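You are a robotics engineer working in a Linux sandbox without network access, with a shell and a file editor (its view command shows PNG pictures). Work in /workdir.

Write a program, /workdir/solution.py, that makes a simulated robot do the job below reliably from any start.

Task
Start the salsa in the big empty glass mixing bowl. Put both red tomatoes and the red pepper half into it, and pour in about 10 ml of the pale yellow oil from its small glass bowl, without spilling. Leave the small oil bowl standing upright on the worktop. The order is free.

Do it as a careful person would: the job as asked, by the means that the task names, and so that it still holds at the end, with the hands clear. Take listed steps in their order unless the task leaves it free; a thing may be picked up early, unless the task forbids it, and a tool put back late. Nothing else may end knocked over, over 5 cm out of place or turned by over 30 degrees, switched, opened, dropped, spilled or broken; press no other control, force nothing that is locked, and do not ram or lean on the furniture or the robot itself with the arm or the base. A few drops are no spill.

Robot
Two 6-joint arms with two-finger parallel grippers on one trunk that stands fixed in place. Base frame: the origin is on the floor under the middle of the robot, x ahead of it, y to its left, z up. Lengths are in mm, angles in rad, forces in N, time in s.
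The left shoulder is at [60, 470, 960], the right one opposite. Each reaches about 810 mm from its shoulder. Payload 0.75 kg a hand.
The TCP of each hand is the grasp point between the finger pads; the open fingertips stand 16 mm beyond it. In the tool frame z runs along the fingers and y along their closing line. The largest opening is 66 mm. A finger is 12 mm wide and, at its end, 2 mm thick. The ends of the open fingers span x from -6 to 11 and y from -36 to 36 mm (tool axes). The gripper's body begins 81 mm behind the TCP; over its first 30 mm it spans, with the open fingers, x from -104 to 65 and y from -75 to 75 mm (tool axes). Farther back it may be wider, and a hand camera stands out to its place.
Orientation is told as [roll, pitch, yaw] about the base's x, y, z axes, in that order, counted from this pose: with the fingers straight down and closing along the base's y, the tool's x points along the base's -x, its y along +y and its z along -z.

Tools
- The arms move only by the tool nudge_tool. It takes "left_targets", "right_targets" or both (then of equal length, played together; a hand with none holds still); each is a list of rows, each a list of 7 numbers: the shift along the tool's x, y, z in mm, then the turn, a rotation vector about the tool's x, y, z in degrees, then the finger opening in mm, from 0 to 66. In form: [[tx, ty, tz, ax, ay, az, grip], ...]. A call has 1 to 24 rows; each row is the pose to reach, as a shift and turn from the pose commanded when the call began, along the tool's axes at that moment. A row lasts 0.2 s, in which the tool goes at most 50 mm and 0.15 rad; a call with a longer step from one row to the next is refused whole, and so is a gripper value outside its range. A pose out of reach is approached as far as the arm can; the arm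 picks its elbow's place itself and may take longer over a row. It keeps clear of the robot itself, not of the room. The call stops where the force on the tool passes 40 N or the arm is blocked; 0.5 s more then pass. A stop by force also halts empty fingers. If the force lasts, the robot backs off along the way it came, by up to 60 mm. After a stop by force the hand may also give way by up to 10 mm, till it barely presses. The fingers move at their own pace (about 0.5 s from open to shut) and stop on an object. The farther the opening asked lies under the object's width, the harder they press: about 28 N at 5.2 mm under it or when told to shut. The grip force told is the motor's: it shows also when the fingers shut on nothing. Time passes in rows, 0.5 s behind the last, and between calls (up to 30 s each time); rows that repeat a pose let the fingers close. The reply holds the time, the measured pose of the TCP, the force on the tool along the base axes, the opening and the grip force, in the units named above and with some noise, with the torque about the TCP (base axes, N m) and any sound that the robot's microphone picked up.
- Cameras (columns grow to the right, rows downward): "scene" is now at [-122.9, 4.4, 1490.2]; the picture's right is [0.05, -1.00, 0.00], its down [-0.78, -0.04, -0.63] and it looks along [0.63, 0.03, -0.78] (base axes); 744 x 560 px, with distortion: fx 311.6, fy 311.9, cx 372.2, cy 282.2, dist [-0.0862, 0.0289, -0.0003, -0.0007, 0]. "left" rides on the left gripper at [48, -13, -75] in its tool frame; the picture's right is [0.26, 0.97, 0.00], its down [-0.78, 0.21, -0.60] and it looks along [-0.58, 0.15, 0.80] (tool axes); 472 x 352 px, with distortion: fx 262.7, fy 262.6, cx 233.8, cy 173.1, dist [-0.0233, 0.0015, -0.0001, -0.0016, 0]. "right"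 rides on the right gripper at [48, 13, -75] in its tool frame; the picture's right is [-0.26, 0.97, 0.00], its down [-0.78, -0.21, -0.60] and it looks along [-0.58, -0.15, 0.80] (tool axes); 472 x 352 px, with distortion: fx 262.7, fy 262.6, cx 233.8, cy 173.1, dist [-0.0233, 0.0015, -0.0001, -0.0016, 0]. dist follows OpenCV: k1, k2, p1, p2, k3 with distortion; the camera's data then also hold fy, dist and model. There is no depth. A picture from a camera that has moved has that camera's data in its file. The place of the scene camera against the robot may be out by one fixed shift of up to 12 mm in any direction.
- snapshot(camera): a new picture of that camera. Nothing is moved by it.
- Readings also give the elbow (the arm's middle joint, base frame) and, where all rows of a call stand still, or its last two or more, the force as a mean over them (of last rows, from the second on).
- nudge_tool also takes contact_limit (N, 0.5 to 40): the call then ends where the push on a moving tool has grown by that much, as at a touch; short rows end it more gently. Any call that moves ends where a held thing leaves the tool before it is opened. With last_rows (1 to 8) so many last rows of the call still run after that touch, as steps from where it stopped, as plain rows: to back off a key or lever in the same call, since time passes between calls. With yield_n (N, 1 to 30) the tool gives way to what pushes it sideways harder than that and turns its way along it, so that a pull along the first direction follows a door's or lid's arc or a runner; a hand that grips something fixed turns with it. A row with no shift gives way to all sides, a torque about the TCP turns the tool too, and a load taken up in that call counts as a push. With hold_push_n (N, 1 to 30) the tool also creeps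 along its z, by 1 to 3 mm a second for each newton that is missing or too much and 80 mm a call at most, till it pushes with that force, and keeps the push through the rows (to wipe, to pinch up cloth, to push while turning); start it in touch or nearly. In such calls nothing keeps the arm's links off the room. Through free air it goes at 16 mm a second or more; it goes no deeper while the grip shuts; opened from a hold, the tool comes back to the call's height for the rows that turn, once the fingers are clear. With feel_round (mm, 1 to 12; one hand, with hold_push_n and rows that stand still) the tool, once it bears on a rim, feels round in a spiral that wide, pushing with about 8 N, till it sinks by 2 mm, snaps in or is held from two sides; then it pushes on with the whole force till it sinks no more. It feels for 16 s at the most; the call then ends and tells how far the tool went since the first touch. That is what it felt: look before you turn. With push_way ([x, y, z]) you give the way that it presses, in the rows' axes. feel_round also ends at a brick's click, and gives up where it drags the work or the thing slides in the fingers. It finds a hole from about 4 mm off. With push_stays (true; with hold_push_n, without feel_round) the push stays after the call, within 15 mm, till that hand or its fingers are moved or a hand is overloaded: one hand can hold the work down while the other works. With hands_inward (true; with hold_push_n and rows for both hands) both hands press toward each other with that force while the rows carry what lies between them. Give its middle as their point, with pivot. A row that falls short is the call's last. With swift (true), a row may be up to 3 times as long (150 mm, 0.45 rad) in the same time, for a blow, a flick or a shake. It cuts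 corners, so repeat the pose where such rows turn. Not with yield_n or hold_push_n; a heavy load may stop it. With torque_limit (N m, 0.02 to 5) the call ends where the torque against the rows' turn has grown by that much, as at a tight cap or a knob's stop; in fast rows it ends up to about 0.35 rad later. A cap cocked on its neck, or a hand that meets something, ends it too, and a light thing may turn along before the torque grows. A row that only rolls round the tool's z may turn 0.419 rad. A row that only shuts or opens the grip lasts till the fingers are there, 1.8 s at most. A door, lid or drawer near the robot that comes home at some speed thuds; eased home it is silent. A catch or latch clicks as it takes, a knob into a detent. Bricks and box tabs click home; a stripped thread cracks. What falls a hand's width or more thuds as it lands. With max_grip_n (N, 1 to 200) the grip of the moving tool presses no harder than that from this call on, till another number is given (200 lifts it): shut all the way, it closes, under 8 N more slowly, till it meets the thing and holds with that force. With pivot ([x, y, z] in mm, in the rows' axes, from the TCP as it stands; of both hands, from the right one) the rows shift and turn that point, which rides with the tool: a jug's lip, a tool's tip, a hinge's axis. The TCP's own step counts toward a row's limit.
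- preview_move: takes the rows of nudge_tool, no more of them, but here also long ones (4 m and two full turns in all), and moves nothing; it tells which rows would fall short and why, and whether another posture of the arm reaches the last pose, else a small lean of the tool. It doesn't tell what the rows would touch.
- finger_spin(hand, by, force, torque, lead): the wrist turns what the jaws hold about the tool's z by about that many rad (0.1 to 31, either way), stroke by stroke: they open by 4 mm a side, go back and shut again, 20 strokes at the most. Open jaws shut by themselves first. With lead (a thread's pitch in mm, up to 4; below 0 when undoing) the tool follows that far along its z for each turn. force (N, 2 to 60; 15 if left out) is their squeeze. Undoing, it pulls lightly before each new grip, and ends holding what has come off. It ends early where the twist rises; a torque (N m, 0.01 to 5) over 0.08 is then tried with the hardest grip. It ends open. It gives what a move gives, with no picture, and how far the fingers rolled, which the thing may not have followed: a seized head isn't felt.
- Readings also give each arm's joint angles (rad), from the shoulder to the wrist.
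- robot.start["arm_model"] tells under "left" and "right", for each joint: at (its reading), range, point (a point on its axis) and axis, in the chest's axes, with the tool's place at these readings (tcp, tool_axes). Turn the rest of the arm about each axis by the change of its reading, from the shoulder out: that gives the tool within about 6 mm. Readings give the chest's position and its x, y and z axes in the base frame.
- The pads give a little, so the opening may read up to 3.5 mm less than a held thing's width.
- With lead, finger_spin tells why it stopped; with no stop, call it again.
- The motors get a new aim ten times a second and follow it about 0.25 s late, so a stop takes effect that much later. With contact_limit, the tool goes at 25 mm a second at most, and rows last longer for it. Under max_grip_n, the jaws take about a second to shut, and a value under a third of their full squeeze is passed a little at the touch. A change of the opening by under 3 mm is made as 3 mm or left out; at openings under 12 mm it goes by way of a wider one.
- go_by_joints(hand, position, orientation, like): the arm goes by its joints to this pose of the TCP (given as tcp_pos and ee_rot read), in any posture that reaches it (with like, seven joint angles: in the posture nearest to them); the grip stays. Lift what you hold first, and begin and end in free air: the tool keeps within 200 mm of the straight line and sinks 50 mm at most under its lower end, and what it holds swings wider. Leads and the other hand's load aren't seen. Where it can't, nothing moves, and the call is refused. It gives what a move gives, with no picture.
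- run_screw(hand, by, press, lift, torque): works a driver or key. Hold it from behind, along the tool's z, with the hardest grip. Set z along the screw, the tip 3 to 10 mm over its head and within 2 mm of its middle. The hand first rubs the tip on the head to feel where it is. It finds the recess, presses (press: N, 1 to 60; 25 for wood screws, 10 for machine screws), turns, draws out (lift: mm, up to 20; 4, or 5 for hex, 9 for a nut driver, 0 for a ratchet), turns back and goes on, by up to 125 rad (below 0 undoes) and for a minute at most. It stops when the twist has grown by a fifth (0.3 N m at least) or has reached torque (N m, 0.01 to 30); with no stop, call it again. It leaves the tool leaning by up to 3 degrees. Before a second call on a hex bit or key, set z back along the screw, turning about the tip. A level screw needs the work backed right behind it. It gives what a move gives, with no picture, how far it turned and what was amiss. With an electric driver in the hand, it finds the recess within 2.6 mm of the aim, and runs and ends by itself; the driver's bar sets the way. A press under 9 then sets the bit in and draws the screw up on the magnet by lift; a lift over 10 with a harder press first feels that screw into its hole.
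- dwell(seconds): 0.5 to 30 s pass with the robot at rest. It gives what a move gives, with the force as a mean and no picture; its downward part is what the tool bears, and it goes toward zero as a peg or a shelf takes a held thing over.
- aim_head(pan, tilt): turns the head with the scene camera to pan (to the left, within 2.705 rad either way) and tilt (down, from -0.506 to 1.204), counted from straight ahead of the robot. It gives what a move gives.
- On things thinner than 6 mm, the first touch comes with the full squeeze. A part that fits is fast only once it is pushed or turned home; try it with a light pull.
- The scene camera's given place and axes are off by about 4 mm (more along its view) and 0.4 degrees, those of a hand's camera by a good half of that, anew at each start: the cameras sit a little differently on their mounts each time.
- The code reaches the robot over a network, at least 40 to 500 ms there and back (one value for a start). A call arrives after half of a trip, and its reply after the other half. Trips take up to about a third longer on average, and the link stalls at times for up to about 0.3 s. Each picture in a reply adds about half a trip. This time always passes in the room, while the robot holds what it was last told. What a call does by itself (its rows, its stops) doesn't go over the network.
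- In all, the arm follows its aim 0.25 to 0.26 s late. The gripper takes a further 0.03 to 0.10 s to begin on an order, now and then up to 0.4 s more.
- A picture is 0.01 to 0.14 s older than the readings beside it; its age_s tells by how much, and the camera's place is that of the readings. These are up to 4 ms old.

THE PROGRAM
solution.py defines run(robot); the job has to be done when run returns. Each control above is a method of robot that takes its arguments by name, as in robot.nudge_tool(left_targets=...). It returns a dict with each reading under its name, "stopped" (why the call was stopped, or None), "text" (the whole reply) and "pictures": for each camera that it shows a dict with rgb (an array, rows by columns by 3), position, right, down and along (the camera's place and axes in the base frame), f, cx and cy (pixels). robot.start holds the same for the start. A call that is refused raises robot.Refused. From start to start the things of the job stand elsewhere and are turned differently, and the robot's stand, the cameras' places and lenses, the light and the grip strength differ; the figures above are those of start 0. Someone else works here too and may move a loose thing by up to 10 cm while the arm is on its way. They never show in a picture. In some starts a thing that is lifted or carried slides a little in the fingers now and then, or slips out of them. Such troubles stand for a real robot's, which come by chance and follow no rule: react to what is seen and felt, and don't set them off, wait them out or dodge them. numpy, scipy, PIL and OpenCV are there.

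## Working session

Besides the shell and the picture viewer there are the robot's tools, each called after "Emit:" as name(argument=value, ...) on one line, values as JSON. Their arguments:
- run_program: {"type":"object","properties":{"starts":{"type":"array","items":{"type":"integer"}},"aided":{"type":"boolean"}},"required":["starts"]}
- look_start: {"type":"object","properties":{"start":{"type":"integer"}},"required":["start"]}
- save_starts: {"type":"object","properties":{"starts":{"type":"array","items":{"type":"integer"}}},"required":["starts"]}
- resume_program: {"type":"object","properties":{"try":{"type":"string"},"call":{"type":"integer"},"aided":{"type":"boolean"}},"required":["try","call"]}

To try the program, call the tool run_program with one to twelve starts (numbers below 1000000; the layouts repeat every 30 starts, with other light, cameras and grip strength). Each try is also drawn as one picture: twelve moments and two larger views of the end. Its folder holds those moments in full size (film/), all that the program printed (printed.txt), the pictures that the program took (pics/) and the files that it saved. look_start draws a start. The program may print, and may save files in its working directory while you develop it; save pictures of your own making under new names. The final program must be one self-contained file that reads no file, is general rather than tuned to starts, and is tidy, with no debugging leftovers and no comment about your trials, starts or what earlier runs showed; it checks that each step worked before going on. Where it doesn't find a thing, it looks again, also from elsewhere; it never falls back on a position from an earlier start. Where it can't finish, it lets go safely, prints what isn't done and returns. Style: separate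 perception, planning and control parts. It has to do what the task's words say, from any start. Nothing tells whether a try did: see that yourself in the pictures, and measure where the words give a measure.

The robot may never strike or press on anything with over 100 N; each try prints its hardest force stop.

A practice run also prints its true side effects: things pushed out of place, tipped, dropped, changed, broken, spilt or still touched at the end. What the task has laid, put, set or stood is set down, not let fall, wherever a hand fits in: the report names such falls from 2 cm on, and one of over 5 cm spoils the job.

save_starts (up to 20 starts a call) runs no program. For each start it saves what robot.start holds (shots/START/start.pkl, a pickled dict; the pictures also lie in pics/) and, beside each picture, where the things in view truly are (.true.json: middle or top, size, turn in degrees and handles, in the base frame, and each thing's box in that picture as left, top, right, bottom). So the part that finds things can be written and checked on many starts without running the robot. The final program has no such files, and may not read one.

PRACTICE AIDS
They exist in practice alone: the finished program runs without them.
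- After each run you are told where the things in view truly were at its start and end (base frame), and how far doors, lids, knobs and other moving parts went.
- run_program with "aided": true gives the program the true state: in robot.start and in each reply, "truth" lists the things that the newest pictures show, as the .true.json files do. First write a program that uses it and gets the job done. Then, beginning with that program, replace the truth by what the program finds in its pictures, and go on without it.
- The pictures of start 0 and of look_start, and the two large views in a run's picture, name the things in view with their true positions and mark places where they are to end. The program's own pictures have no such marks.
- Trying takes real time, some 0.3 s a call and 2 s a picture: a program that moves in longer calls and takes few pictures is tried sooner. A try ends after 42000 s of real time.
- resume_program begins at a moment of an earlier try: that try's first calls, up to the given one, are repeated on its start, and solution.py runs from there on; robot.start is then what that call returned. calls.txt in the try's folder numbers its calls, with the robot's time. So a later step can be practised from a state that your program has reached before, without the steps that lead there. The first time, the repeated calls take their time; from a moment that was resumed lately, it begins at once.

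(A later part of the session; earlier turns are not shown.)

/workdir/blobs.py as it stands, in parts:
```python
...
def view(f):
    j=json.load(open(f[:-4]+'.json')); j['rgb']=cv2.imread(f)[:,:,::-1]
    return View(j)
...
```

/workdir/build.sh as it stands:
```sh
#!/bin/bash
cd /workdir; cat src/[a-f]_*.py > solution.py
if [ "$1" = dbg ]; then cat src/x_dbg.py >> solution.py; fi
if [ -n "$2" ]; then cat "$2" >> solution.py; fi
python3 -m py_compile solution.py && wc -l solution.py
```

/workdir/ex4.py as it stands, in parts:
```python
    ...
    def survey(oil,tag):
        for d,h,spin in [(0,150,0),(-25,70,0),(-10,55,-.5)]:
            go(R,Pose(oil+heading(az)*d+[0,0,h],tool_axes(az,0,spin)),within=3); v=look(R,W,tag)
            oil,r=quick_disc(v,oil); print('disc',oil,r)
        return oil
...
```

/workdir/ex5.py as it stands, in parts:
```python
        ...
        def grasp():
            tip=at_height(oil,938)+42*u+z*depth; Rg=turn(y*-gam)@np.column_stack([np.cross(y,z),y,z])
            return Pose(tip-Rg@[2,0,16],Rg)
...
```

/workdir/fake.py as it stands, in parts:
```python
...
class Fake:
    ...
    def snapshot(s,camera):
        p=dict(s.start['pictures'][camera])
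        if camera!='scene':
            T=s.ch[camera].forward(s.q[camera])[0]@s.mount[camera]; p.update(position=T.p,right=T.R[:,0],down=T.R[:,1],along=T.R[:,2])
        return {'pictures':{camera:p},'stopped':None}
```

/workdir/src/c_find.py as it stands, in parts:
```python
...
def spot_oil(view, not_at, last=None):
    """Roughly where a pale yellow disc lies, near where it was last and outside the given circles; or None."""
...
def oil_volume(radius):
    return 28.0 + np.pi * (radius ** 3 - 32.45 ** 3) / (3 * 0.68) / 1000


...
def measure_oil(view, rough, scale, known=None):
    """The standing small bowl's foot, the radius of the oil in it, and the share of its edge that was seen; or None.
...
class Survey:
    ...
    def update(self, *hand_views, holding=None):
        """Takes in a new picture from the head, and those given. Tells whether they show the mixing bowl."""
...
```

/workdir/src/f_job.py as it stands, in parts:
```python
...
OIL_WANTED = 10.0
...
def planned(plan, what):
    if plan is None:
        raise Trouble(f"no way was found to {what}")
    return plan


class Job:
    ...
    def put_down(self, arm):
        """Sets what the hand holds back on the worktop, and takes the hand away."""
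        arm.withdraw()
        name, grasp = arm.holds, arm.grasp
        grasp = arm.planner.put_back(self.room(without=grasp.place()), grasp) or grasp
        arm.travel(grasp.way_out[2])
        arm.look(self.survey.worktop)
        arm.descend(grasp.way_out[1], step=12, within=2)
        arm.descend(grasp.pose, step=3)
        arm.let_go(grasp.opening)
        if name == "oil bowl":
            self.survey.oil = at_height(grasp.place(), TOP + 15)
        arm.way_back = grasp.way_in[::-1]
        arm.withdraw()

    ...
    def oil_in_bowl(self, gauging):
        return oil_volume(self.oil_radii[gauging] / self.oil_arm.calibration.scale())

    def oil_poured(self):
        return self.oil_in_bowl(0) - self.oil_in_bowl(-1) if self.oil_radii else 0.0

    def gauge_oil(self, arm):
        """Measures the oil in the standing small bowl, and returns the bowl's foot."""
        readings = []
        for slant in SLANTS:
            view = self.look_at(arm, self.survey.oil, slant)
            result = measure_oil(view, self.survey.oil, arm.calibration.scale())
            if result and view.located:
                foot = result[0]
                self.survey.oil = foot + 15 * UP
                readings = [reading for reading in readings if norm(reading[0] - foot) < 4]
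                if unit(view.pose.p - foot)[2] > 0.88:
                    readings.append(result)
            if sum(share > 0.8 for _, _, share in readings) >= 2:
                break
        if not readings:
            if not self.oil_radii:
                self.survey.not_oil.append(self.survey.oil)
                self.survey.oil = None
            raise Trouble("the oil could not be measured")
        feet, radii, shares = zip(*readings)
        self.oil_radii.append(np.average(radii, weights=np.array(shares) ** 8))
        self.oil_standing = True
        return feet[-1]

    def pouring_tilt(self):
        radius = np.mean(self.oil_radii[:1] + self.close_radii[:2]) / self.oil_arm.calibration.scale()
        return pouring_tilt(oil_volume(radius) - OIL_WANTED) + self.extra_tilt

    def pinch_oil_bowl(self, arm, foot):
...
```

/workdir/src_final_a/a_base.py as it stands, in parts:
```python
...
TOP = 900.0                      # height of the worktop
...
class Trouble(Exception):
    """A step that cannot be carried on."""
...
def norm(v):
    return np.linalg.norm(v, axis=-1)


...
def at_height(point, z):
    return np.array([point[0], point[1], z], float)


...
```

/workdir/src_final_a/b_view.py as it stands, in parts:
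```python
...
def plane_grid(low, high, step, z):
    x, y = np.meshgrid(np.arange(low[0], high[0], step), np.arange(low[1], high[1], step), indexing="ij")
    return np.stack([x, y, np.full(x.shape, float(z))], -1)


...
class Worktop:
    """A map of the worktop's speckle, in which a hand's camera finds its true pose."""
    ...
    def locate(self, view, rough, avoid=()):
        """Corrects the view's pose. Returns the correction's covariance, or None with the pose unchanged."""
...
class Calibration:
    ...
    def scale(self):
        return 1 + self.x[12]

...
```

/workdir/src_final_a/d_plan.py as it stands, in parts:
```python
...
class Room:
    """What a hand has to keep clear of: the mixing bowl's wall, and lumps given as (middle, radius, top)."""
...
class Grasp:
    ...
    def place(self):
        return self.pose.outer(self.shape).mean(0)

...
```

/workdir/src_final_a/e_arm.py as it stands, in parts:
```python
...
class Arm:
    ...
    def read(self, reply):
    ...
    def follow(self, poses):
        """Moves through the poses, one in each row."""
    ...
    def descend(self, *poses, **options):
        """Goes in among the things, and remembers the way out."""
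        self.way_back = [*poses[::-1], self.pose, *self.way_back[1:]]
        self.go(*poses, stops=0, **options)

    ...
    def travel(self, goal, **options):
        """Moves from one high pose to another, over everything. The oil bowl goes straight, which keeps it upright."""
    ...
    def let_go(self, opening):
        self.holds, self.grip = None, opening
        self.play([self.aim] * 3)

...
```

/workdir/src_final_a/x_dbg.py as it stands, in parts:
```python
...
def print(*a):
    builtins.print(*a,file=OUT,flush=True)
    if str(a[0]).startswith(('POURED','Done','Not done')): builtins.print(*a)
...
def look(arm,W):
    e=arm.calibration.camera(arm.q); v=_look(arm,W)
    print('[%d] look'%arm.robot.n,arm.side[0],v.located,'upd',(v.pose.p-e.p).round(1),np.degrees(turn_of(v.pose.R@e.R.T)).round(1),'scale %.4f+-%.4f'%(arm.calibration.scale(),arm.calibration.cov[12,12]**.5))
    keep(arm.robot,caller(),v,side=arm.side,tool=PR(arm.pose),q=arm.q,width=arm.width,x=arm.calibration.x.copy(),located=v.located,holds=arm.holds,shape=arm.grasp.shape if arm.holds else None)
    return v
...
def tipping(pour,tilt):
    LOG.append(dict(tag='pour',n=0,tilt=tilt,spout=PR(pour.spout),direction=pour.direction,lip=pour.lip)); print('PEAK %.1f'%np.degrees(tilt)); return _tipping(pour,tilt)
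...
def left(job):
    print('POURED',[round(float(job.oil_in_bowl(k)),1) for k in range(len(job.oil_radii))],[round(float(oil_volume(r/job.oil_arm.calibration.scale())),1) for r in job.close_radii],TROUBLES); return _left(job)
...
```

View /workdir/runs/086_start88/film.png

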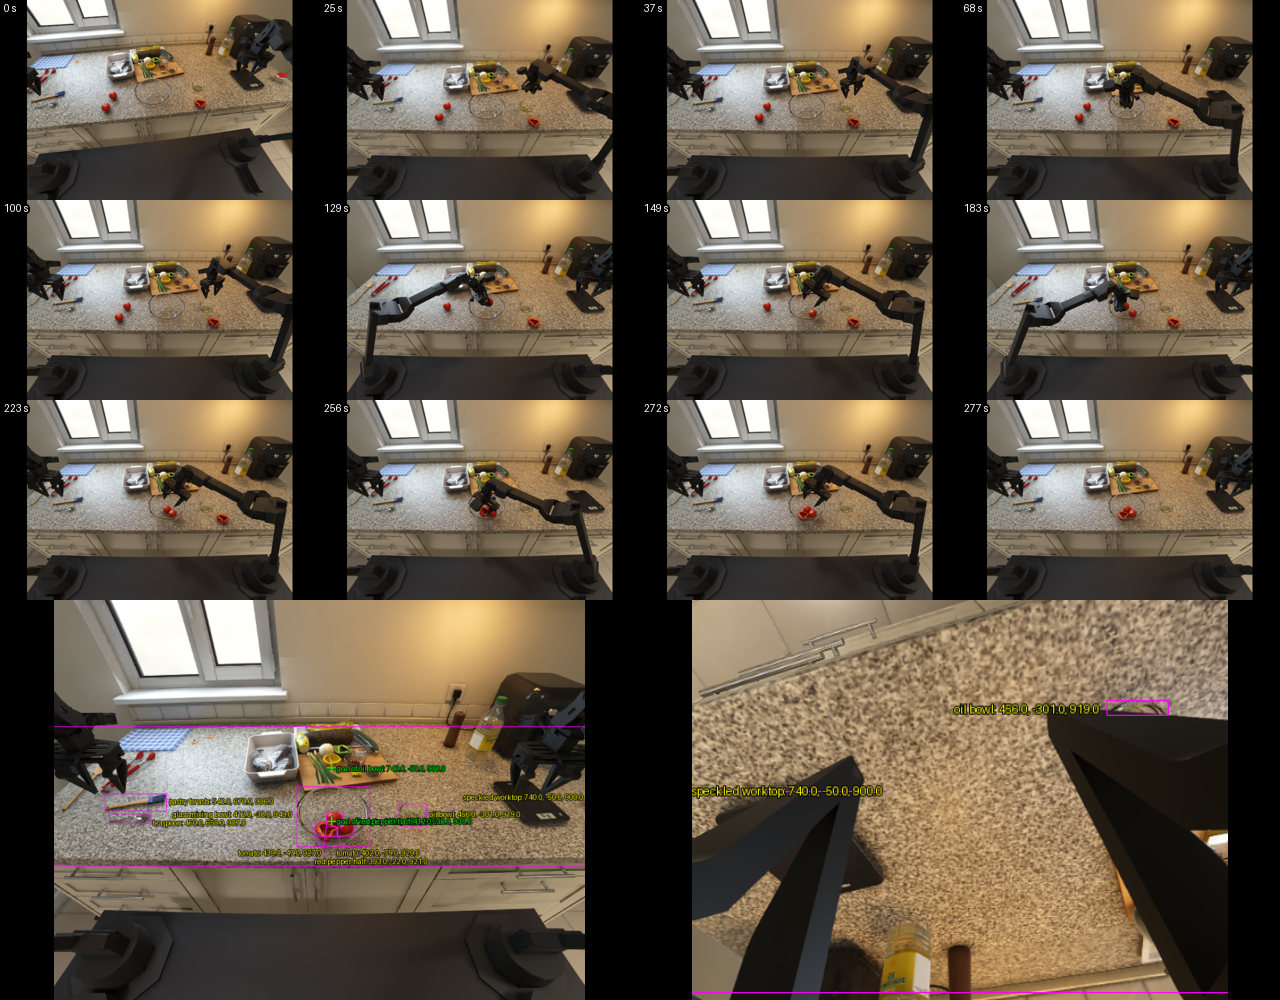

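```bash
cd /workdir && sed -n 1,60p runs/086_start88/calls.txt | cut -c1-200; echo; sed -n 1,45p runs/082_start88/calls.txt | tr '\n' ';'; ls runs/086_start88/pics/*.png | xargs -n1 basename | head -40 | tr '\n' ' '; cat src/x_dbg.py; ls; ls runs | head -70 | tr '\n' ' '
```

```text
1 1.3 s aim_head
2 1.4 s snapshot
3 1.9 s snapshot
4 2.6 s snapshot
5 3.4 s snapshot
6 6.5 s nudge_tool
7 6.7 s snapshot
8 7.4 s snapshot
9 8.9 s nudge_tool
10 9.1 s snapshot
11 9.6 s snapshot
12 12.3 s nudge_tool
13 14.3 s nudge_tool
14 14.4 s snapshot
15 17.2 s nudge_tool
16 18.3 s nudge_tool
17 18.4 s snapshot
18 19.9 s nudge_tool
19 22.2 s nudge_tool
20 25.0 s nudge_tool
21 26.4 s nudge_tool
22 27.9 s nudge_tool
23 30.5 s nudge_tool
24 30.6 s snapshot
25 34.0 s nudge_tool
26 34.1 s snapshot
27 34.8 s snapshot
28 36.4 s nudge_tool
29 36.5 s snapshot
30 37.2 s snapshot
31 39.8 s nudge_tool
32 41.9 s nudge_tool
33 42.9 s nudge_tool
34 43.0 s snapshot
35 45.9 s nudge_tool
36 46.0 s snapshot
37 47.7 s nudge_tool
38 50.0 s nudge_tool
39 53.2 s nudge_tool
40 58.8 s nudge_tool
41 60.8 s nudge_tool
42 60.9 s snapshot
43 61.6 s snapshot
44 65.8 s nudge_tool
45 67.9 s nudge_tool
46 68.0 s snapshot
47 73.3 s nudge_tool
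48 76.5 s nudge_tool
49 82.0 s nudge_tool
50 84.0 s nudge_tool
51 84.1 s snapshot
52 88.4 s nudge_tool
53 90.0 s nudge_tool
54 92.4 s nudge_tool
55 93.8 s nudge_tool
56 96.7 s nudge_tool
57 98.7 s nudge_tool
58 98.8 s snapshot
59 99.6 s snapshot
60 101.2 s nudge_tool

1 1.3 s aim_head;2 1.5 s snapshot;3 1.9 s snapshot;4 2.7 s snapshot;5 3.5 s snapshot;6 6.8 s nudge_tool;7 6.9 s snapshot;8 7.6 s snapshot;9 9.0 s nudge_tool;10 9.1 s snapshot;11 9.7 s snapshot;12 12.4 s nudge_tool;13 14.4 s nudge_tool;14 15.5 s nudge_tool;15 15.6 s snapshot;16 18.4 s nudge_tool;17 18.6 s snapshot;18 20.1 s nudge_tool;19 22.1 s nudge_tool;20 25.3 s nudge_tool;21 31.0 s nudge_tool;22 33.0 s nudge_tool;23 33.1 s snapshot;24 33.9 s snapshot;25 38.1 s nudge_tool;26 40.0 s nudge_tool;27 40.2 s snapshot;28 45.3 s nudge_tool;29 48.5 s nudge_tool;30 54.0 s nudge_tool;31 55.8 s nudge_tool;32 56.0 s snapshot;33 60.2 s nudge_tool;34 62.9 s nudge_tool;35 64.1 s nudge_tool;36 66.9 s nudge_tool;37 69.2 s nudge_tool;38 69.3 s snapshot;39 69.9 s snapshot;40 71.4 s nudge_tool;41 71.5 s snapshot;42 72.2 s snapshot;43 75.3 s nudge_tool;44 75.6 s snapshot;45 79.7 s nudge_tool;000_left.png 000_right.png 000_scene.png 002_scene.png 003_right.png 004_left.png 005_scene.png 007_right.png 008_scene.png 010_right.png 011_scene.png 014_right.png 018_right.png 027_scene.png 029_right.png 030_scene.png 032_right.png 033_scene.png 038_right.png 040_right.png 048_right.png 049_scene.png 053_scene.png 060_right.png 069_right.png 071_scene.png 073_right.png 074_scene.png 076_scene.png 078_left.png 079_scene.png 082_left.png 085_left.png 090_left.png 091_scene.png 093_scene.png 101_right.png 102_scene.png 104_scene.png 106_left.png 

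import pickle, time, traceback
np.set_printoptions(suppress=True, precision=2, linewidth=200)
LOG=[]; CALLS=[]
import builtins
OUT=open('log.txt','w')
def print(*a):
    builtins.print(*a,file=OUT,flush=True)
    if str(a[0]).startswith(('POURED','Done','Not done')): builtins.print(*a)
class Rec:
    def __init__(s,r): s.r=r; s.start=r.start; s.Refused=r.Refused; s.n=0; s.t=0; s.truth=r.start.get('truth')
    def __getattr__(s,name):
        f=getattr(s.r,name)
        def g(**kw):
            if s.n>int(LIMIT): raise KeyboardInterrupt('too many calls')
            rep=f(**kw); s.n+=1; s.t=rep.get('t',s.t)
            if 'truth' in rep: s.truth=rep['truth']
            if name in('nudge_tool','dwell'):
                s.rep=rep; CALLS.append((s.n,name,kw,{k:v for k,v in rep.items() if k not in('pictures','text','truth')}))
                for line in rep['text'].split('\n'):
                    if line and not line.startswith(('t:','left_','right_','chest','head','left joints','right joints','truth')) and 'stops so far' not in line: print('  [%d] TEXT'%s.n,line[:120])
            if name=='snapshot': s.pic=rep['pictures'][kw['camera']]
            return rep
        return g
LIMIT=400
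def PR(p): return (p.p,p.R)
def keep(robot,tag,view,**kw):
    LOG.append(dict(tag=tag,n=robot.n,t=robot.t,pic=robot.pic,pose=PR(view.pose),truth=robot.truth,**kw))
def caller():
    return '/'.join(f.name for f in traceback.extract_stack()[:-2] if f.name in vars(Job) and f.name not in('repeat',))
_go,_look,_scene,_take,_let,_update=Arm.go,Arm.look,Survey.from_head,Arm.take,Arm.let_go,Survey.update
def go(arm,*poses,**kw):
    n=arm.robot.n; _go(arm,*poses,**kw); a=arm.pose; b=poses[-1]; r=arm.robot.rep
    print('[%d %.0fs] go'%(arm.robot.n,arm.robot.t),caller().split('/')[-1],arm.side[0],b.p.round(),'lean %.2f'%np.arccos(-b.R[2,2]),'sp %.0f'%arm.planner.spare_reach(a),'calls',arm.robot.n-n,'err',(a.p-b.p).round(1),np.degrees(turn_of(a.R@b.R.T)).round(1),'w',arm.width,'F %.0f'%norm(np.array(r[arm.side+'_contact_force'])))
def look(arm,W):
    e=arm.calibration.camera(arm.q); v=_look(arm,W)
    print('[%d] look'%arm.robot.n,arm.side[0],v.located,'upd',(v.pose.p-e.p).round(1),np.degrees(turn_of(v.pose.R@e.R.T)).round(1),'scale %.4f+-%.4f'%(arm.calibration.scale(),arm.calibration.cov[12,12]**.5))
    keep(arm.robot,caller(),v,side=arm.side,tool=PR(arm.pose),q=arm.q,width=arm.width,x=arm.calibration.x.copy(),located=v.located,holds=arm.holds,shape=arm.grasp.shape if arm.holds else None)
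    return v
def scene(s):
    v=_scene(s); keep(s.robot,'scene '+caller(),v,side='scene'); return v
def take(arm,*a):
    try: _take(arm,*a)
    finally: print('[%d] TAKE'%arm.robot.n,a[0],arm.width,arm.robot.rep[arm.side+'_finger_force'])
def let(arm,o):
    w=arm.width; _let(arm,o); print('[%d] LETGO'%arm.robot.n,w,'->',arm.width)
def update(s,*a,**k):
    r=_update(s,*a,**k); print('   survey',r,'bowl',None if s.bowl is None else s.bowl[:2],'oil',None if s.oil is None else s.oil[:2].round(),[(t.kind[:3],*map(int,t.centre[:2].round())) for t in s.vegetables]); return r
Arm.go,Arm.look,Survey.from_head,Arm.take,Arm.let_go,Survey.update=go,look,scene,take,let,update
def spy(name,show=lambda r,a:r,owner=None):
    f=getattr(owner,name) if owner else globals()[name]
    def g(*a,**k):
        r=f(*a,**k); print('  ',name,None if r is None else show(r,a)); return r
    if owner: setattr(owner,name,g)
    else: globals()[name]=g
spy('measure_oil',lambda r,a:'%s %.2f ml share %.2f'%(r[0][:2],oil_volume(r[1]/a[2]),r[2])); spy('vegetable_shift'); spy('bowl_contents',lambda r,a:(r[0],[b[:2] for b in r[1]])); spy('pouring_tilt',lambda r,a:np.degrees(r))
spy('release',lambda r,a:'fall %.0f at %s'%(r.fall,(r.pose.outer(a[3]).mean(0)-a[1].bowl).round()),Planner)
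_run=run
def run(robot):
    robot=Rec(robot)
    try: _run(robot)
    except KeyboardInterrupt as e: print(e)
    finally: pickle.dump((robot.start,LOG),open('log.pkl','wb')); pickle.dump(CALLS,open('calls.pkl','wb'))
_tipping=Pour.tipping
def tipping(pour,tilt):
    LOG.append(dict(tag='pour',n=0,tilt=tilt,spout=PR(pour.spout),direction=pour.direction,lip=pour.lip)); print('PEAK %.1f'%np.degrees(tilt)); return _tipping(pour,tilt)
Pour.tipping=tipping
_tip=Job.tip_oil_bowl
def tip(self,arm,held):
    LOG.append(dict(tag='held',n=0,held=PR(held))); _tip(self,arm,held)
Job.tip_oil_bowl=tip
_left=Job.left_to_do
def left(job):
    print('POURED',[round(float(job.oil_in_bowl(k)),1) for k in range(len(job.oil_radii))],[round(float(oil_volume(r/job.oil_arm.calibration.scale())),1) for r in job.close_radii],TROUBLES); return _left(job)
Job.left_to_do=left
TROUBLES=[]
_ti=Trouble.__init__
def ti(s,*a): TROUBLES.append(a[0][:70]); _ti(s,*a)
Trouble.__init__=ti
__pycache__
blobs.py
blobstat.pkl
blobstat.py
build.sh
cmpveg.py
endm.py
endparts.py
ex1.py
ex10.py
ex2.py
ex3.py
ex4.py
ex5.py
ex6.py
ex7.py
ex8.py
ex9.py
exq.py
fake.py
final_a.py
headcount.py
headshots.py
hull.npy
lay.py
ld.py
lib0.py
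mk.py
mk2.sh
mk3.py
mk4.py
mk5.py
mk6.py
mkchunk.py
mkcreep.py
mkcyc.py
mkrep.py
mkside.py
mkside2.py
mkslow.py
mkspill.sh
mkstep.py
mktilt.py
mont.py
pics
pm.py
relook.py
runs
shots
show.py
solution.py
src
src_final_a
src_v1
src_v2
start0
t1.py
t10.py
t11.py
t12.py
t13.py
t14.py
t15.py
t16.py
t17.py
t18.py
t19.py
t2.py
t20.py
t21.py
t22.py
t23.py
t24.py
t25.py
t26.py
t27.py
t28.py
t29.py
t3.py
t30.py
t31.py
t32.py
t33.py
t34.py
t4.py
t40.py
t41.py
t42.py
t43.py
t44.py
t45.py
t46.py
t47.py
t48.py
t49.py
t5.py
t50.py
t51.py
t52.py
t53.py
t54.py
t55.py
t56.py
t57.py
t58.py
t59.py
t6.py
t60.py
t61.py
t62.py
t63.py
t64.py
t65.py
t66.py
t7.py
t8.py
t9.py
v
vis.py
xp.py
xs.py
003_start4 004_start1 004_start4 005_start12 006_start0 007_start0 008_start0 009_start8 010_start0 011_start0 012_start0 013_start0 014_start0 015_start8 016_start0 016_start3 016_start8 017_start8 018_start8 019_start8 020_start8 021_start8 022_start8 023_start8 024_start22 024_start3 024_start8 026_start0 026_start22 027_start22 028_start22 029_start22 030_start22 031_start22 032_start22 033_start22 034_start22 035_start22 036_start22 037_start0 037_start14 037_start22 037_start27 037_start3 037_start8 038_start22 039_start0 040_start0 041_start0 042_start0 042_start22 042_start3 042_start30 042_start33 042_start35 042_start37 042_start41 042_start46 042_start49 043_start0 044_start0 045_start0 046_start0 047_start0 047_start22 047_start37 047_start41 047_start46 047_start49 048_start49 xargs: basename: terminated by signal 13
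```

```bash
cd /workdir && cp solution.py cand_b.py && cat > solution.py <<'E'
def run(robot):
    s=robot.start
    print({k:s[k] for k in s if k.startswith('right_') or k in('t','stopped')})
    print(s['text'][-500:] if s.get('stopped') else '')
    robot.snapshot(camera='right'); robot.snapshot(camera='scene')
E
```

```text
(no output)
```

Emit:
resume_program(try="086_start88", call=20)

```text
start 88: the program ran to its end; ended at 25 s after 2 calls; force stops 0; side effects: spilled 4 ml or g; something was spilt; picture: runs/087_start88/film.png
truly, at the start (base frame, mm): tomato middle [382.0, 246.0, 923.0]; glass mixing bowl middle [412.0, -38.0, 949.0], turned 28.0 degrees; tomato middle [477.0, 215.0, 921.0]; red pepper half middle [339.0, -320.0, 916.0], turned -88.0 degrees; oil bowl middle [481.0, -351.0, 919.0], turned 61.0 degrees; speckled worktop top [740.0, -50.0, 900.0], turned -90.0 degrees; teaspoon middle [460.0, 650.0, 907.0], turned -82.0 degrees; pastry brush middle [540.0, 670.0, 906.0], turned -75.0 degrees
truly, at the end (base frame, mm): tomato middle [382.0, 246.0, 923.0]; glass mixing bowl middle [412.0, -38.0, 949.0], turned 28.0 degrees; tomato middle [477.0, 215.0, 921.0]; red pepper half middle [339.0, -320.0, 916.0], turned -88.0 degrees; oil bowl middle [457.0, -301.0, 919.0], turned 65.0 degrees; speckled worktop top [740.0, -50.0, 900.0], turned -90.0 degrees; pepper bowl middle [687.0, -208.0, 937.0], turned -90.0 degrees; stock cube middle [679.0, -144.0, 923.0], turned -90.0 degrees; teaspoon middle [460.0, 650.0, 907.0], turned -82.0 degrees; paprika bowl middle [746.0, -143.0, 937.0], turned -90.0 degrees; chopping board middle [748.0, -100.0, 909.0], turned -78.0 degrees; pastry brush middle [540.0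, 670.0, 906.0], turned -75.0 degrees; salt bowl middle [827.0, -173.0, 937.0], turned -90.0 degrees; yellow pepper half middle [757.0, -51.0, 933.0], turned -162.0 degrees; spring onion middle [747.0, -20.0, 922.0], turned -152.0 degrees; spring onion middle [735.0, -6.0, 922.0], turned -159.0 degrees
{'stopped': 'stopped in row 9 (right hand): the held thing left the tool; the commanded pose is now the measured one', 't': 25.0, 'right_tcp_pos': [464.9, -312.9, 1051.4], 'right_ee_rot': [-0.365, -0.003, 0.553], 'right_contact_force': [-2.1, -1.5, -1.0], 'right_wrist_torque': [0.06, -0.11, 0.03], 'right_width': 0.0, 'right_finger_force': 16.3, 'right_joint angles': [0.534, 0.23, 0.0, 1.342, -0.365, 1.56, -0.016], 'right_elbow': [169.0, -406.0, 1238.0]}
2.1, -1.5, -1.0]
right_wrist_torque: [0.06, -0.11, 0.03]
right_width: 0.0
right_finger_force: 16.3
right_joint angles: [0.534, 0.23, 0.0, 1.342, -0.365, 1.56, -0.016]
right_elbow: [169.0, -406.0, 1238.0]
right joints allow a turn about the tool's z of: [2.967, -2.967]
chest position: [-0.2, 0.1, 960.0]
chest axes: [[1.0, 0.0, 0.0], [0.0, 1.0, 0.0], [0.0, 0.0, 1.0]]
head pan, tilt: [0.0, 0.752]
stopped in row 9 (right hand): the held thing left the tool; the commanded pose is now the measured one
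```

Emit:
resume_program(try="086_start88", call=21)

```text
start 88: the program ran to its end; ended at 27 s after 2 calls; force stops 0; side effects: spilled 4 ml or g; something was spilt; picture: runs/088_start88/film.png
truly, at the start (base frame, mm): tomato middle [382.0, 246.0, 923.0]; glass mixing bowl middle [412.0, -38.0, 949.0], turned 28.0 degrees; tomato middle [477.0, 215.0, 921.0]; red pepper half middle [339.0, -320.0, 916.0], turned -88.0 degrees; oil bowl middle [481.0, -351.0, 919.0], turned 61.0 degrees; speckled worktop top [740.0, -50.0, 900.0], turned -90.0 degrees; teaspoon middle [460.0, 650.0, 907.0], turned -82.0 degrees; pastry brush middle [540.0, 670.0, 906.0], turned -75.0 degrees
truly, at the end (base frame, mm): tomato middle [382.0, 246.0, 923.0]; glass mixing bowl middle [412.0, -38.0, 949.0], turned 28.0 degrees; tomato middle [477.0, 215.0, 921.0]; red pepper half middle [339.0, -320.0, 916.0], turned -88.0 degrees; oil bowl middle [457.0, -301.0, 919.0], turned 65.0 degrees; speckled worktop top [740.0, -50.0, 900.0], turned -90.0 degrees; pepper bowl middle [687.0, -208.0, 937.0], turned -90.0 degrees; stock cube middle [679.0, -144.0, 923.0], turned -90.0 degrees; teaspoon middle [460.0, 650.0, 907.0], turned -82.0 degrees; paprika bowl middle [746.0, -143.0, 937.0], turned -90.0 degrees; chopping board middle [748.0, -100.0, 909.0], turned -78.0 degrees; pastry brush middle [540.0, 670.0, 906.0], turned -75.0 degrees; salt bowl middle [827.0, -173.0, 937.0], turned -90.0 degrees; yellow pepper half middle [757.0, -51.0, 933.0], turned -162.0 degrees; spring onion middle [747.0, -20.0, 922.0], turned -152.0 degrees; spring onion middle [735.0, -6.0, 922.0], turned -159.0 degrees
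{'stopped': None, 't': 26.4, 'right_tcp_pos': [464.7, -313.0, 1051.5], 'right_ee_rot': [-0.365, -0.004, 0.553], 'right_contact_force': [-1.3, -1.9, -1.7], 'right_mean force': [-2.11, -1.68, -1.28], 'right_wrist_torque': [0.03, -0.16, 0.07], 'right_width': 16.9, 'right_finger_force': 0.1, 'right_joint angles': [0.534, 0.23, 0.0, 1.342, -0.365, 1.56, -0.016], 'right_elbow': [169.0, -406.1, 1237.9]}
```

Emit:
resume_program(try="082_start88", call=20)

```text
start 88: the program ran to its end; ended at 26 s after 2 calls; force stops 0; side effects: oil bowl is still touched; picture: runs/089_start88/film.png
truly, at the start (base frame, mm): tomato middle [382.0, 246.0, 923.0]; glass mixing bowl middle [412.0, -38.0, 949.0], turned 28.0 degrees; tomato middle [477.0, 215.0, 921.0]; red pepper half middle [339.0, -320.0, 916.0], turned -88.0 degrees; oil bowl middle [481.0, -351.0, 919.0], turned 61.0 degrees; speckled worktop top [740.0, -50.0, 900.0], turned -90.0 degrees; teaspoon middle [460.0, 650.0, 907.0], turned -82.0 degrees; pastry brush middle [540.0, 670.0, 906.0], turned -75.0 degrees
truly, at the end (base frame, mm): tomato middle [382.0, 246.0, 923.0]; glass mixing bowl middle [412.0, -38.0, 949.0], turned 28.0 degrees; tomato middle [477.0, 215.0, 921.0]; red pepper half middle [339.0, -320.0, 916.0], turned -88.0 degrees; oil bowl middle [481.0, -352.0, 1037.0], turned 62.0 degrees; speckled worktop top [740.0, -50.0, 900.0], turned -90.0 degrees; pepper bowl middle [687.0, -208.0, 937.0], turned -90.0 degrees; stock cube middle [679.0, -144.0, 923.0], turned -90.0 degrees; teaspoon middle [460.0, 650.0, 907.0], turned -82.0 degrees; paprika bowl middle [746.0, -143.0, 937.0], turned -90.0 degrees; chopping board middle [748.0, -100.0, 909.0],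 turned -78.0 degrees; pastry brush middle [540.0, 670.0, 906.0], turned -75.0 degrees; salt bowl middle [827.0, -173.0, 937.0], turned -90.0 degrees; yellow pepper half middle [757.0, -51.0, 933.0], turned -162.0 degrees; spring onion middle [747.0, -20.0, 922.0], turned -152.0 degrees; spring onion middle [735.0, -6.0, 922.0], turned -159.0 degrees
{'stopped': None, 't': 25.3, 'right_tcp_pos': [463.8, -315.0, 1061.4], 'right_ee_rot': [-0.37, -0.005, 0.539], 'right_contact_force': [3.9, 3.0, 5.5], 'right_wrist_torque': [-0.02, 0.38, -0.14], 'right_width': 2.9, 'right_finger_force': 32.8, 'right_joint angles': [0.534, 0.225, 0.0, 1.316, -0.37, 1.592, -0.016], 'right_elbow': [168.0, -406.0, 1239.0]}
```

Emit:
resume_program(try="086_start88", call=19)

```text
start 88: the program ran to its end; ended at 23 s after 2 calls; force stops 0; side effects: oil bowl is still touched; oil bowl does not stay where it was left; picture: runs/090_start88/film.png
truly, at the start (base frame, mm): tomato middle [382.0, 246.0, 923.0]; glass mixing bowl middle [412.0, -38.0, 949.0], turned 28.0 degrees; tomato middle [477.0, 215.0, 921.0]; red pepper half middle [339.0, -320.0, 916.0], turned -88.0 degrees; oil bowl middle [481.0, -351.0, 919.0], turned 61.0 degrees; speckled worktop top [740.0, -50.0, 900.0], turned -90.0 degrees; teaspoon middle [460.0, 650.0, 907.0], turned -82.0 degrees; pastry brush middle [540.0, 670.0, 906.0], turned -75.0 degrees
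truly, at the end (base frame, mm): tomato middle [382.0, 246.0, 923.0]; glass mixing bowl middle [412.0, -38.0, 949.0], turned 28.0 degrees; tomato middle [477.0, 215.0, 921.0]; red pepper half middle [339.0, -320.0, 916.0], turned -88.0 degrees; oil bowl middle [481.0, -352.0, 930.0], turned 63.0 degrees; speckled worktop top [740.0, -50.0, 900.0], turned -90.0 degrees; pepper bowl middle [687.0, -208.0, 937.0], turned -90.0 degrees; stock cube middle [679.0, -144.0, 923.0], turned -90.0 degrees; paprika bowl middle [746.0, -143.0, 937.0], turned -90.0 degrees; teaspoon middle [460.0, 650.0, 907.0], turned -82.0 degrees; chopping board middle [748.0, -100.0, 909.0], turned -78.0 degrees; salt bowl middle [827.0, -173.0, 937.0], turned -90.0 degrees; pastry brush middle [540.0, 670.0, 906.0], turned -75.0 degrees; yellow pepper half middle [757.0, -51.0, 933.0], turned -162.0 degrees; spring onion middle [747.0, -20.0, 922.0], turned -152.0 degrees; spring onion middle [735.0, -6.0, 922.0], turned -159.0 degrees
{'stopped': None, 't': 22.2, 'right_tcp_pos': [465.1, -314.7, 952.8], 'right_ee_rot': [-0.363, 0.002, 0.566], 'right_contact_force': [-0.3, -1.0, 1.7], 'right_wrist_torque': [0.27, -0.16, 0.09], 'right_width': 2.7, 'right_finger_force': 32.8, 'right_joint angles': [0.531, 0.281, 0.0, 1.604, -0.382, 1.269, 0.08], 'right_elbow': [181.0, -399.0, 1232.0]}
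```

Emit:
resume_program(try="082_start88", call=19)

```text
start 88: the program ran to its end; ended at 23 s after 2 calls; force stops 0; side effects: oil bowl is still touched; picture: runs/091_start88/film.png
truly, at the start (base frame, mm): tomato middle [382.0, 246.0, 923.0]; glass mixing bowl middle [412.0, -38.0, 949.0], turned 28.0 degrees; tomato middle [477.0, 215.0, 921.0]; red pepper half middle [339.0, -320.0, 916.0], turned -88.0 degrees; oil bowl middle [481.0, -351.0, 919.0], turned 61.0 degrees; speckled worktop top [740.0, -50.0, 900.0], turned -90.0 degrees; teaspoon middle [460.0, 650.0, 907.0], turned -82.0 degrees; pastry brush middle [540.0, 670.0, 906.0], turned -75.0 degrees
truly, at the end (base frame, mm): tomato middle [382.0, 246.0, 923.0]; glass mixing bowl middle [412.0, -38.0, 949.0], turned 28.0 degrees; tomato middle [477.0, 215.0, 921.0]; red pepper half middle [339.0, -320.0, 916.0], turned -88.0 degrees; oil bowl middle [481.0, -353.0, 925.0], turned 62.0 degrees; speckled worktop top [740.0, -50.0, 900.0], turned -90.0 degrees; pepper bowl middle [687.0, -208.0, 937.0], turned -90.0 degrees; stock cube middle [679.0, -144.0, 923.0], turned -90.0 degrees; paprika bowl middle [746.0, -143.0, 937.0], turned -90.0 degrees; teaspoon middle [460.0, 650.0, 907.0], turned -82.0 degrees; chopping board middle [748.0, -100.0, 909.0], turned -78.0 degrees; salt bowl middle [827.0, -173.0, 937.0], turned -90.0 degrees; pastry brush middle [540.0, 670.0, 906.0], turned -75.0 degrees; yellow pepper half middle [757.0, -51.0, 933.0], turned -162.0 degrees; spring onion middle [747.0, -20.0, 922.0], turned -152.0 degrees; spring onion middle [735.0, -6.0, 922.0], turned -159.0 degrees
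{'stopped': None, 't': 22.1, 'right_tcp_pos': [464.9, -315.9, 948.9], 'right_ee_rot': [-0.362, 0.012, 0.564], 'right_contact_force': [-0.7, 0.3, -0.4], 'right_wrist_torque': [0.06, -0.08, 0.02], 'right_width': 2.9, 'right_finger_force': 32.8, 'right_joint angles': [0.527, 0.288, 0.0, 1.604, -0.379, 1.269, 0.079], 'right_elbow': [183.0, -398.0, 1231.0]}
```

```bash
cd /workdir && cp cand_b.py solution.py && cat > g88.py <<'E'
from blobs import *
ims=[]
for n in ('010_right','018_right','029_right','032_right','073_right'):
    f=f'runs/086_start88/pics/{n}.png'; im=cv2.imread(f); cv2.putText(im,n,(4,16),0,.5,(0,255,0),1); ims.append(im)
im=cv2.imread('runs/086_start88/pics/027_scene.png')[140:316,330:566]; ims.append(cv2.resize(im,(472,352),interpolation=cv2.INTER_CUBIC))
cv2.imwrite('v/m.png',np.vstack([np.hstack(ims[:3]),np.hstack(ims[3:])]))
E
python3 g88.py; sed -n 1,25p src/f_job.py; grep -n "oil_standing\|tipped" src/*.py
```

```text
# ---------------------------------------------------------------- control: the job

OIL_WANTED = 10.0
GENTLE_GRIP, PINCH_GRIP = 4.5, 25.0
SLANTS = [(0, 0), (0, 0), (0.25, 0), (-0.2, 0.15), (0, -0.25), (0, 0.25)]


def planned(plan, what):
    if plan is None:
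        raise Trouble(f"no way was found to {what}")
    return plan


class Job:
    def __init__(self, robot):
        self.robot = robot
        self.arms = [Arm(robot, "right"), Arm(robot, "left")]
        self.survey = None
        self.oil_arm, self.oil_radii, self.close_radii, self.oil_standing = None, [], [], True
        self.tipped, self.extra_tilt = False, 0.0
        self.put_in, self.attempts, self.red_area, self.contents = 0, [], 0.0, np.zeros((0, 3))

    # ------------------------------------------------------------ looking
src/f_job.py:21:        self.oil_arm, self.oil_radii, self.close_radii, self.oil_standing = None, [], [], True
src/f_job.py:22:        self.tipped, self.extra_tilt = False, 0.0
src/f_job.py:137:        self.oil_standing = True
src/f_job.py:159:        arm.way_back, self.oil_standing = grasp.way_out, False
src/f_job.py:173:        self.tipped = True
src/f_job.py:183:        if self.tipped:
src/f_job.py:184:            self.tipped, self.extra_tilt = False, self.extra_tilt + 0.011 * min(OIL_WANTED - 2 - self.oil_poured(), 4)
src/f_job.py:332:        if not self.oil_standing:
```

View /workdir/v/m.png

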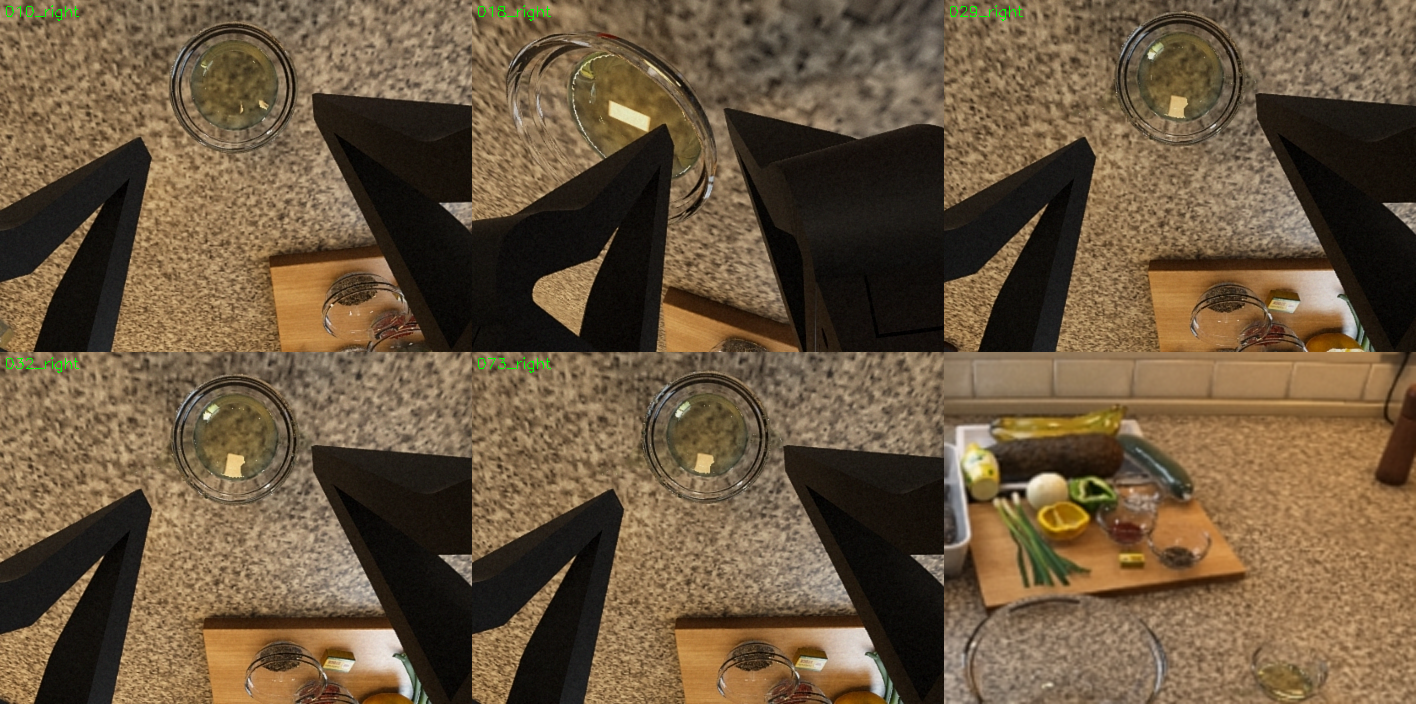

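```bash
cd /workdir && cat > gauge88.py <<'E'
from blobs import *
r='runs/086_start88/pics/'
W=Worktop(view(r+'002_scene.png'))
for n,rough in (('007',(470,-347)),('010',(470,-347)),('029',(445,-297)),('032',(445,-297)),('073',(445,-297))):
    v=view(r+n+'_right.png'); ok=W.locate(v,True) is not None
    s=spot_oil(v,[],np.array([*rough,915.]))
    m=measure_oil(v,s,1.0)
    print(n,ok,m[0],'%.1f ml'%oil_volume(m[1]),round(m[2],2))
E
python3 gauge88.py
python3 - <<'E'
p='/workdir/src/f_job.py'; s=open(p).read()
def rep(a,b):
    global s
    assert s.count(a)==1,a
    s=s.replace(a,b)
rep('''        self.oil_arm, self.oil_radii, self.close_radii, self.oil_standing = None, [], [], True
        self.tipped, self.extra_tilt = False, 0.0
''','''        self.oil_arm, self.oil_radii, self.close_radii = None, [], []
        self.oil_bowl_last = "seen standing"     # or "lifted", or "set down"
        self.tipped, self.extra_tilt, self.spilt = False, 0.0, 0.0
''')
rep('''            self.survey.oil = at_height(grasp.place(), TOP + 15)
''','''            self.survey.oil, self.oil_bowl_last = at_height(grasp.place(), TOP + 15), "set down"
''')
rep('''        return self.oil_in_bowl(0) - self.oil_in_bowl(-1) if self.oil_radii else 0.0
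''','''        return self.oil_in_bowl(0) - self.oil_in_bowl(-1) - self.spilt if self.oil_radii else 0.0
''')
rep('''        self.oil_radii.append(np.average(radii, weights=np.array(shares) ** 8))
        self.oil_standing = True
''','''        accounted_for = OIL_WANTED if self.tipped else self.oil_poured()
        self.oil_radii.append(np.average(radii, weights=np.array(shares) ** 8))
        if self.oil_bowl_last == "lifted":
            # The bowl has fallen: what is missing beyond the pours is spilt.
            self.spilt += max(0.0, self.oil_poured() - accounted_for)
        self.oil_bowl_last = "seen standing"
''')
rep('''        return pouring_tilt(oil_volume(radius) - OIL_WANTED) + self.extra_tilt
''','''        return pouring_tilt(oil_volume(radius) - self.spilt - OIL_WANTED) + self.extra_tilt
''')
rep('''        arm.way_back, self.oil_standing = grasp.way_out, False
''','''        arm.way_back, self.oil_bowl_last = grasp.way_out, "lifted"
''')
rep('''        if not self.oil_standing:
''','''        if self.spilt > 1.5:
            left.append(f"about {self.spilt:.0f} ml of oil were spilt when its bowl slipped")
        if self.oil_bowl_last != "seen standing":
''')
open(p,'w').write(s)
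E
./build.sh && cp solution.py cand_c.py && awk 'length>120' solution.py
cat > t_drop.py <<'E'


_tip_real = Job.tip_oil_bowl
_count = []
def _tip_drop(self, arm, held):
    if not _count:
        _count.append(1)
        arm.let_go(20)
        raise Trouble("test: the oil bowl was let fall")
    _tip_real(self, arm, held)
Job.tip_oil_bowl = _tip_drop
Job.add_vegetable = lambda self: True
_left_real = Job.left_to_do
def _left(job):
    print([round(float(job.oil_in_bowl(k)), 1) for k in range(len(job.oil_radii))], 'spilt', job.spilt, 'poured', job.oil_poured())
    return _left_real(job)
Job.left_to_do = _left
E
./build.sh no t_drop.py
```

```text
007 True [ 464.5 -347.1  900. ] 27.8 ml 0.98
010 True [ 464.5 -347.   900. ] 27.6 ml 0.98
029 True [ 440.6 -297.8  900. ] 23.9 ml 0.82
032 True [ 440.6 -297.8  900. ] 23.7 ml 0.92
073 True [ 440.1 -297.8  900. ] 18.1 ml 0.92
1650 solution.py
1667 solution.py
```

Emit:
run_program(starts=[88,2])

```text
start 88: the program ran to its end; ended at 132 s after 81 calls; force stops 0; side effects: spilled 14 ml or g; oil bowl was dropped, not set down; something was spilt; picture: runs/092_start88/film.png
truly, at the start (base frame, mm): tomato middle [382.0, 246.0, 923.0]; glass mixing bowl middle [412.0, -38.0, 949.0], turned 28.0 degrees; tomato middle [477.0, 215.0, 921.0]; red pepper half middle [339.0, -320.0, 916.0], turned -88.0 degrees; oil bowl middle [481.0, -351.0, 919.0], turned 61.0 degrees; speckled worktop top [740.0, -50.0, 900.0], turned -90.0 degrees; teaspoon middle [460.0, 650.0, 907.0], turned -82.0 degrees; pastry brush middle [540.0, 670.0, 906.0], turned -75.0 degrees
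truly, at the end (base frame, mm): tomato middle [382.0, 246.0, 923.0]; glass mixing bowl middle [412.0, -38.0, 949.0], turned 28.0 degrees; tomato middle [477.0, 215.0, 921.0]; red pepper half middle [339.0, -320.0, 916.0], turned -88.0 degrees; oil bowl middle [483.0, -339.0, 919.0], turned 67.0 degrees; speckled worktop top [740.0, -50.0, 900.0], turned -90.0 degrees; teaspoon middle [460.0, 650.0, 907.0], turned -82.0 degrees; pastry brush middle [540.0, 670.0, 906.0], turned -75.0 degrees; kitchen scale middle [540.0, -770.0, 909.0], turned -86.0 degrees
Trying again: test: the oil bowl was let fall.
[29.7, 13.6, 1.7] spilt 15.76150210347353 poured 12.248577606438777
Not done: a pepper half lies outside the bowl; a tomato lies outside the bowl; a tomato lies outside the bowl; about 16 ml of oil were spilt when its bowl slipped.

start 2: the program ran to its end; ended at 112 s after 71 calls; force stops 0; side effects: oil bowl was dropped, not set down; picture: runs/092_start2/film.png
truly, at the start (base frame, mm): tomato middle [324.0, 172.0, 923.0]; glass mixing bowl middle [372.0, -21.0, 949.0], turned -5.0 degrees; tomato middle [476.0, 234.0, 921.0]; red pepper half middle [299.0, -269.0, 916.0], turned 173.0 degrees; oil bowl middle [421.0, -372.0, 919.0], turned -110.0 degrees; speckled worktop top [690.0, -50.0, 900.0], turned -90.0 degrees; teaspoon middle [410.0, 650.0, 907.0], turned -82.0 degrees; pastry brush middle [490.0, 670.0, 906.0], turned -75.0 degrees
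truly, at the end (base frame, mm): tomato middle [324.0, 172.0, 923.0]; glass mixing bowl middle [372.0, -21.0, 949.0], turned -5.0 degrees; tomato middle [476.0, 234.0, 921.0]; red pepper half middle [299.0, -269.0, 916.0], turned 173.0 degrees; oil bowl middle [420.0, -370.0, 919.0], turned -110.0 degrees; speckled worktop top [690.0, -50.0, 900.0], turned -90.0 degrees; teaspoon middle [410.0, 650.0, 907.0], turned -82.0 degrees; pastry brush middle [490.0, 670.0, 906.0], turned -75.0 degrees; kitchen scale middle [490.0, -770.0, 909.0], turned -86.0 degrees
truly, parts that move: kitchen scale tare button slides from 0 (shut) to 2 (open) mm: -0 at the start, -0 to -0 on the way, -0 at the end
Trying again: test: the oil bowl was let fall.
[28.7, 28.8, 18.0] spilt 0.0 poured 10.745610865622378
Not done: a pepper half lies outside the bowl; a tomato lies outside the bowl; a tomato lies outside the bowl.
```

```bash
cd /workdir && cat mkspill.sh | head -60; grep -l "spilled" runs/*/printed.txt 2>/dev/null | head; ls runs/092_start88; ls -t t*.py | head -8
```

```text
cat > solution.py <<EOF
import numpy as np
from scipy.spatial.transform import Rotation
def run(robot):
    rep=robot.start
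    R=Rotation.from_euler('xyz',rep['right_ee_rot']).as_matrix()@np.diag([-1.,1,-1])
    x=R[:,0].copy(); x[2]=0; x/=np.linalg.norm(x)
    ax=R.T@np.cross([0,0,1],x)
    rows=[[*(R.T@[0,0,-min(k*5,40)]),*(ax*k*$1/24),0] for k in range(1,25)]
    rows=[[float(a) for a in r] for r in rows]
    rep=robot.nudge_tool(right_targets=rows)
    rep=robot.dwell(seconds=$2)
    R2=Rotation.from_euler('xyz',rep['right_ee_rot']).as_matrix()@np.diag([-1.,1,-1])
    print('turn',np.degrees(np.arccos((R2@R.T)[2,2])))
    rep=robot.snapshot(camera='right'); print([t for t in rep['truth'] if t['name']=='oil bowl'])
EOF
calls.txt
film
film.png
pics
printed.txt
solution.py
t_drop.py
t66.py
t65.py
t64.py
t62.py
t63.py
t61.py
t60.py
```

```bash
cd /workdir && cat > t_gauge.py <<'E'


def _tip_aside(self, arm, held):
    s = self.survey
    best = None
    for c in plane_grid((330, -420), (560, -120), 15, TOP).reshape(-1, 3):
        free = min([norm((c - s.bowl)[:2]) - 165] + [norm((c - t.centre)[:2]) - 95 for t in s.vegetables] + [norm((c - s.oil)[:2]) - 60, 5])
        score = free - 0.01 * norm(c[:2] - (450, -250))
        if best is None or score > best[0]:
            best = score, c
    pour = planned(arm.planner.pour(Room(best[1]), arm.pose, held, self.pouring_tilt()), "pour")
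    print('free', round(best[0]), 'lip from bowl', round(norm((pour.lip - s.bowl)[:2])))
    arm.travel(pour.way_in[0])
    arm.look(s.worktop)
    arm.descend(*pour.way_in[1:], step=10, swing=0.03, within=2.5)
    s.update(holding=arm.holds)
    arm.follow(pour.tipping(self.pouring_tilt()))
    self.tipped = True
Job.tip_oil_bowl = _tip_aside
Job.add_vegetable = lambda self: True
def _left(job):
    print([round(float(job.oil_in_bowl(k)), 1) for k in range(len(job.oil_radii))], 'gauged pour %.1f' % job.oil_poured(), 'scale %.3f' % job.oil_arm.calibration.scale())
    return ['test']
Job.left_to_do = _left
E
./build.sh no t_gauge.py
```

```text
1674 solution.py
```

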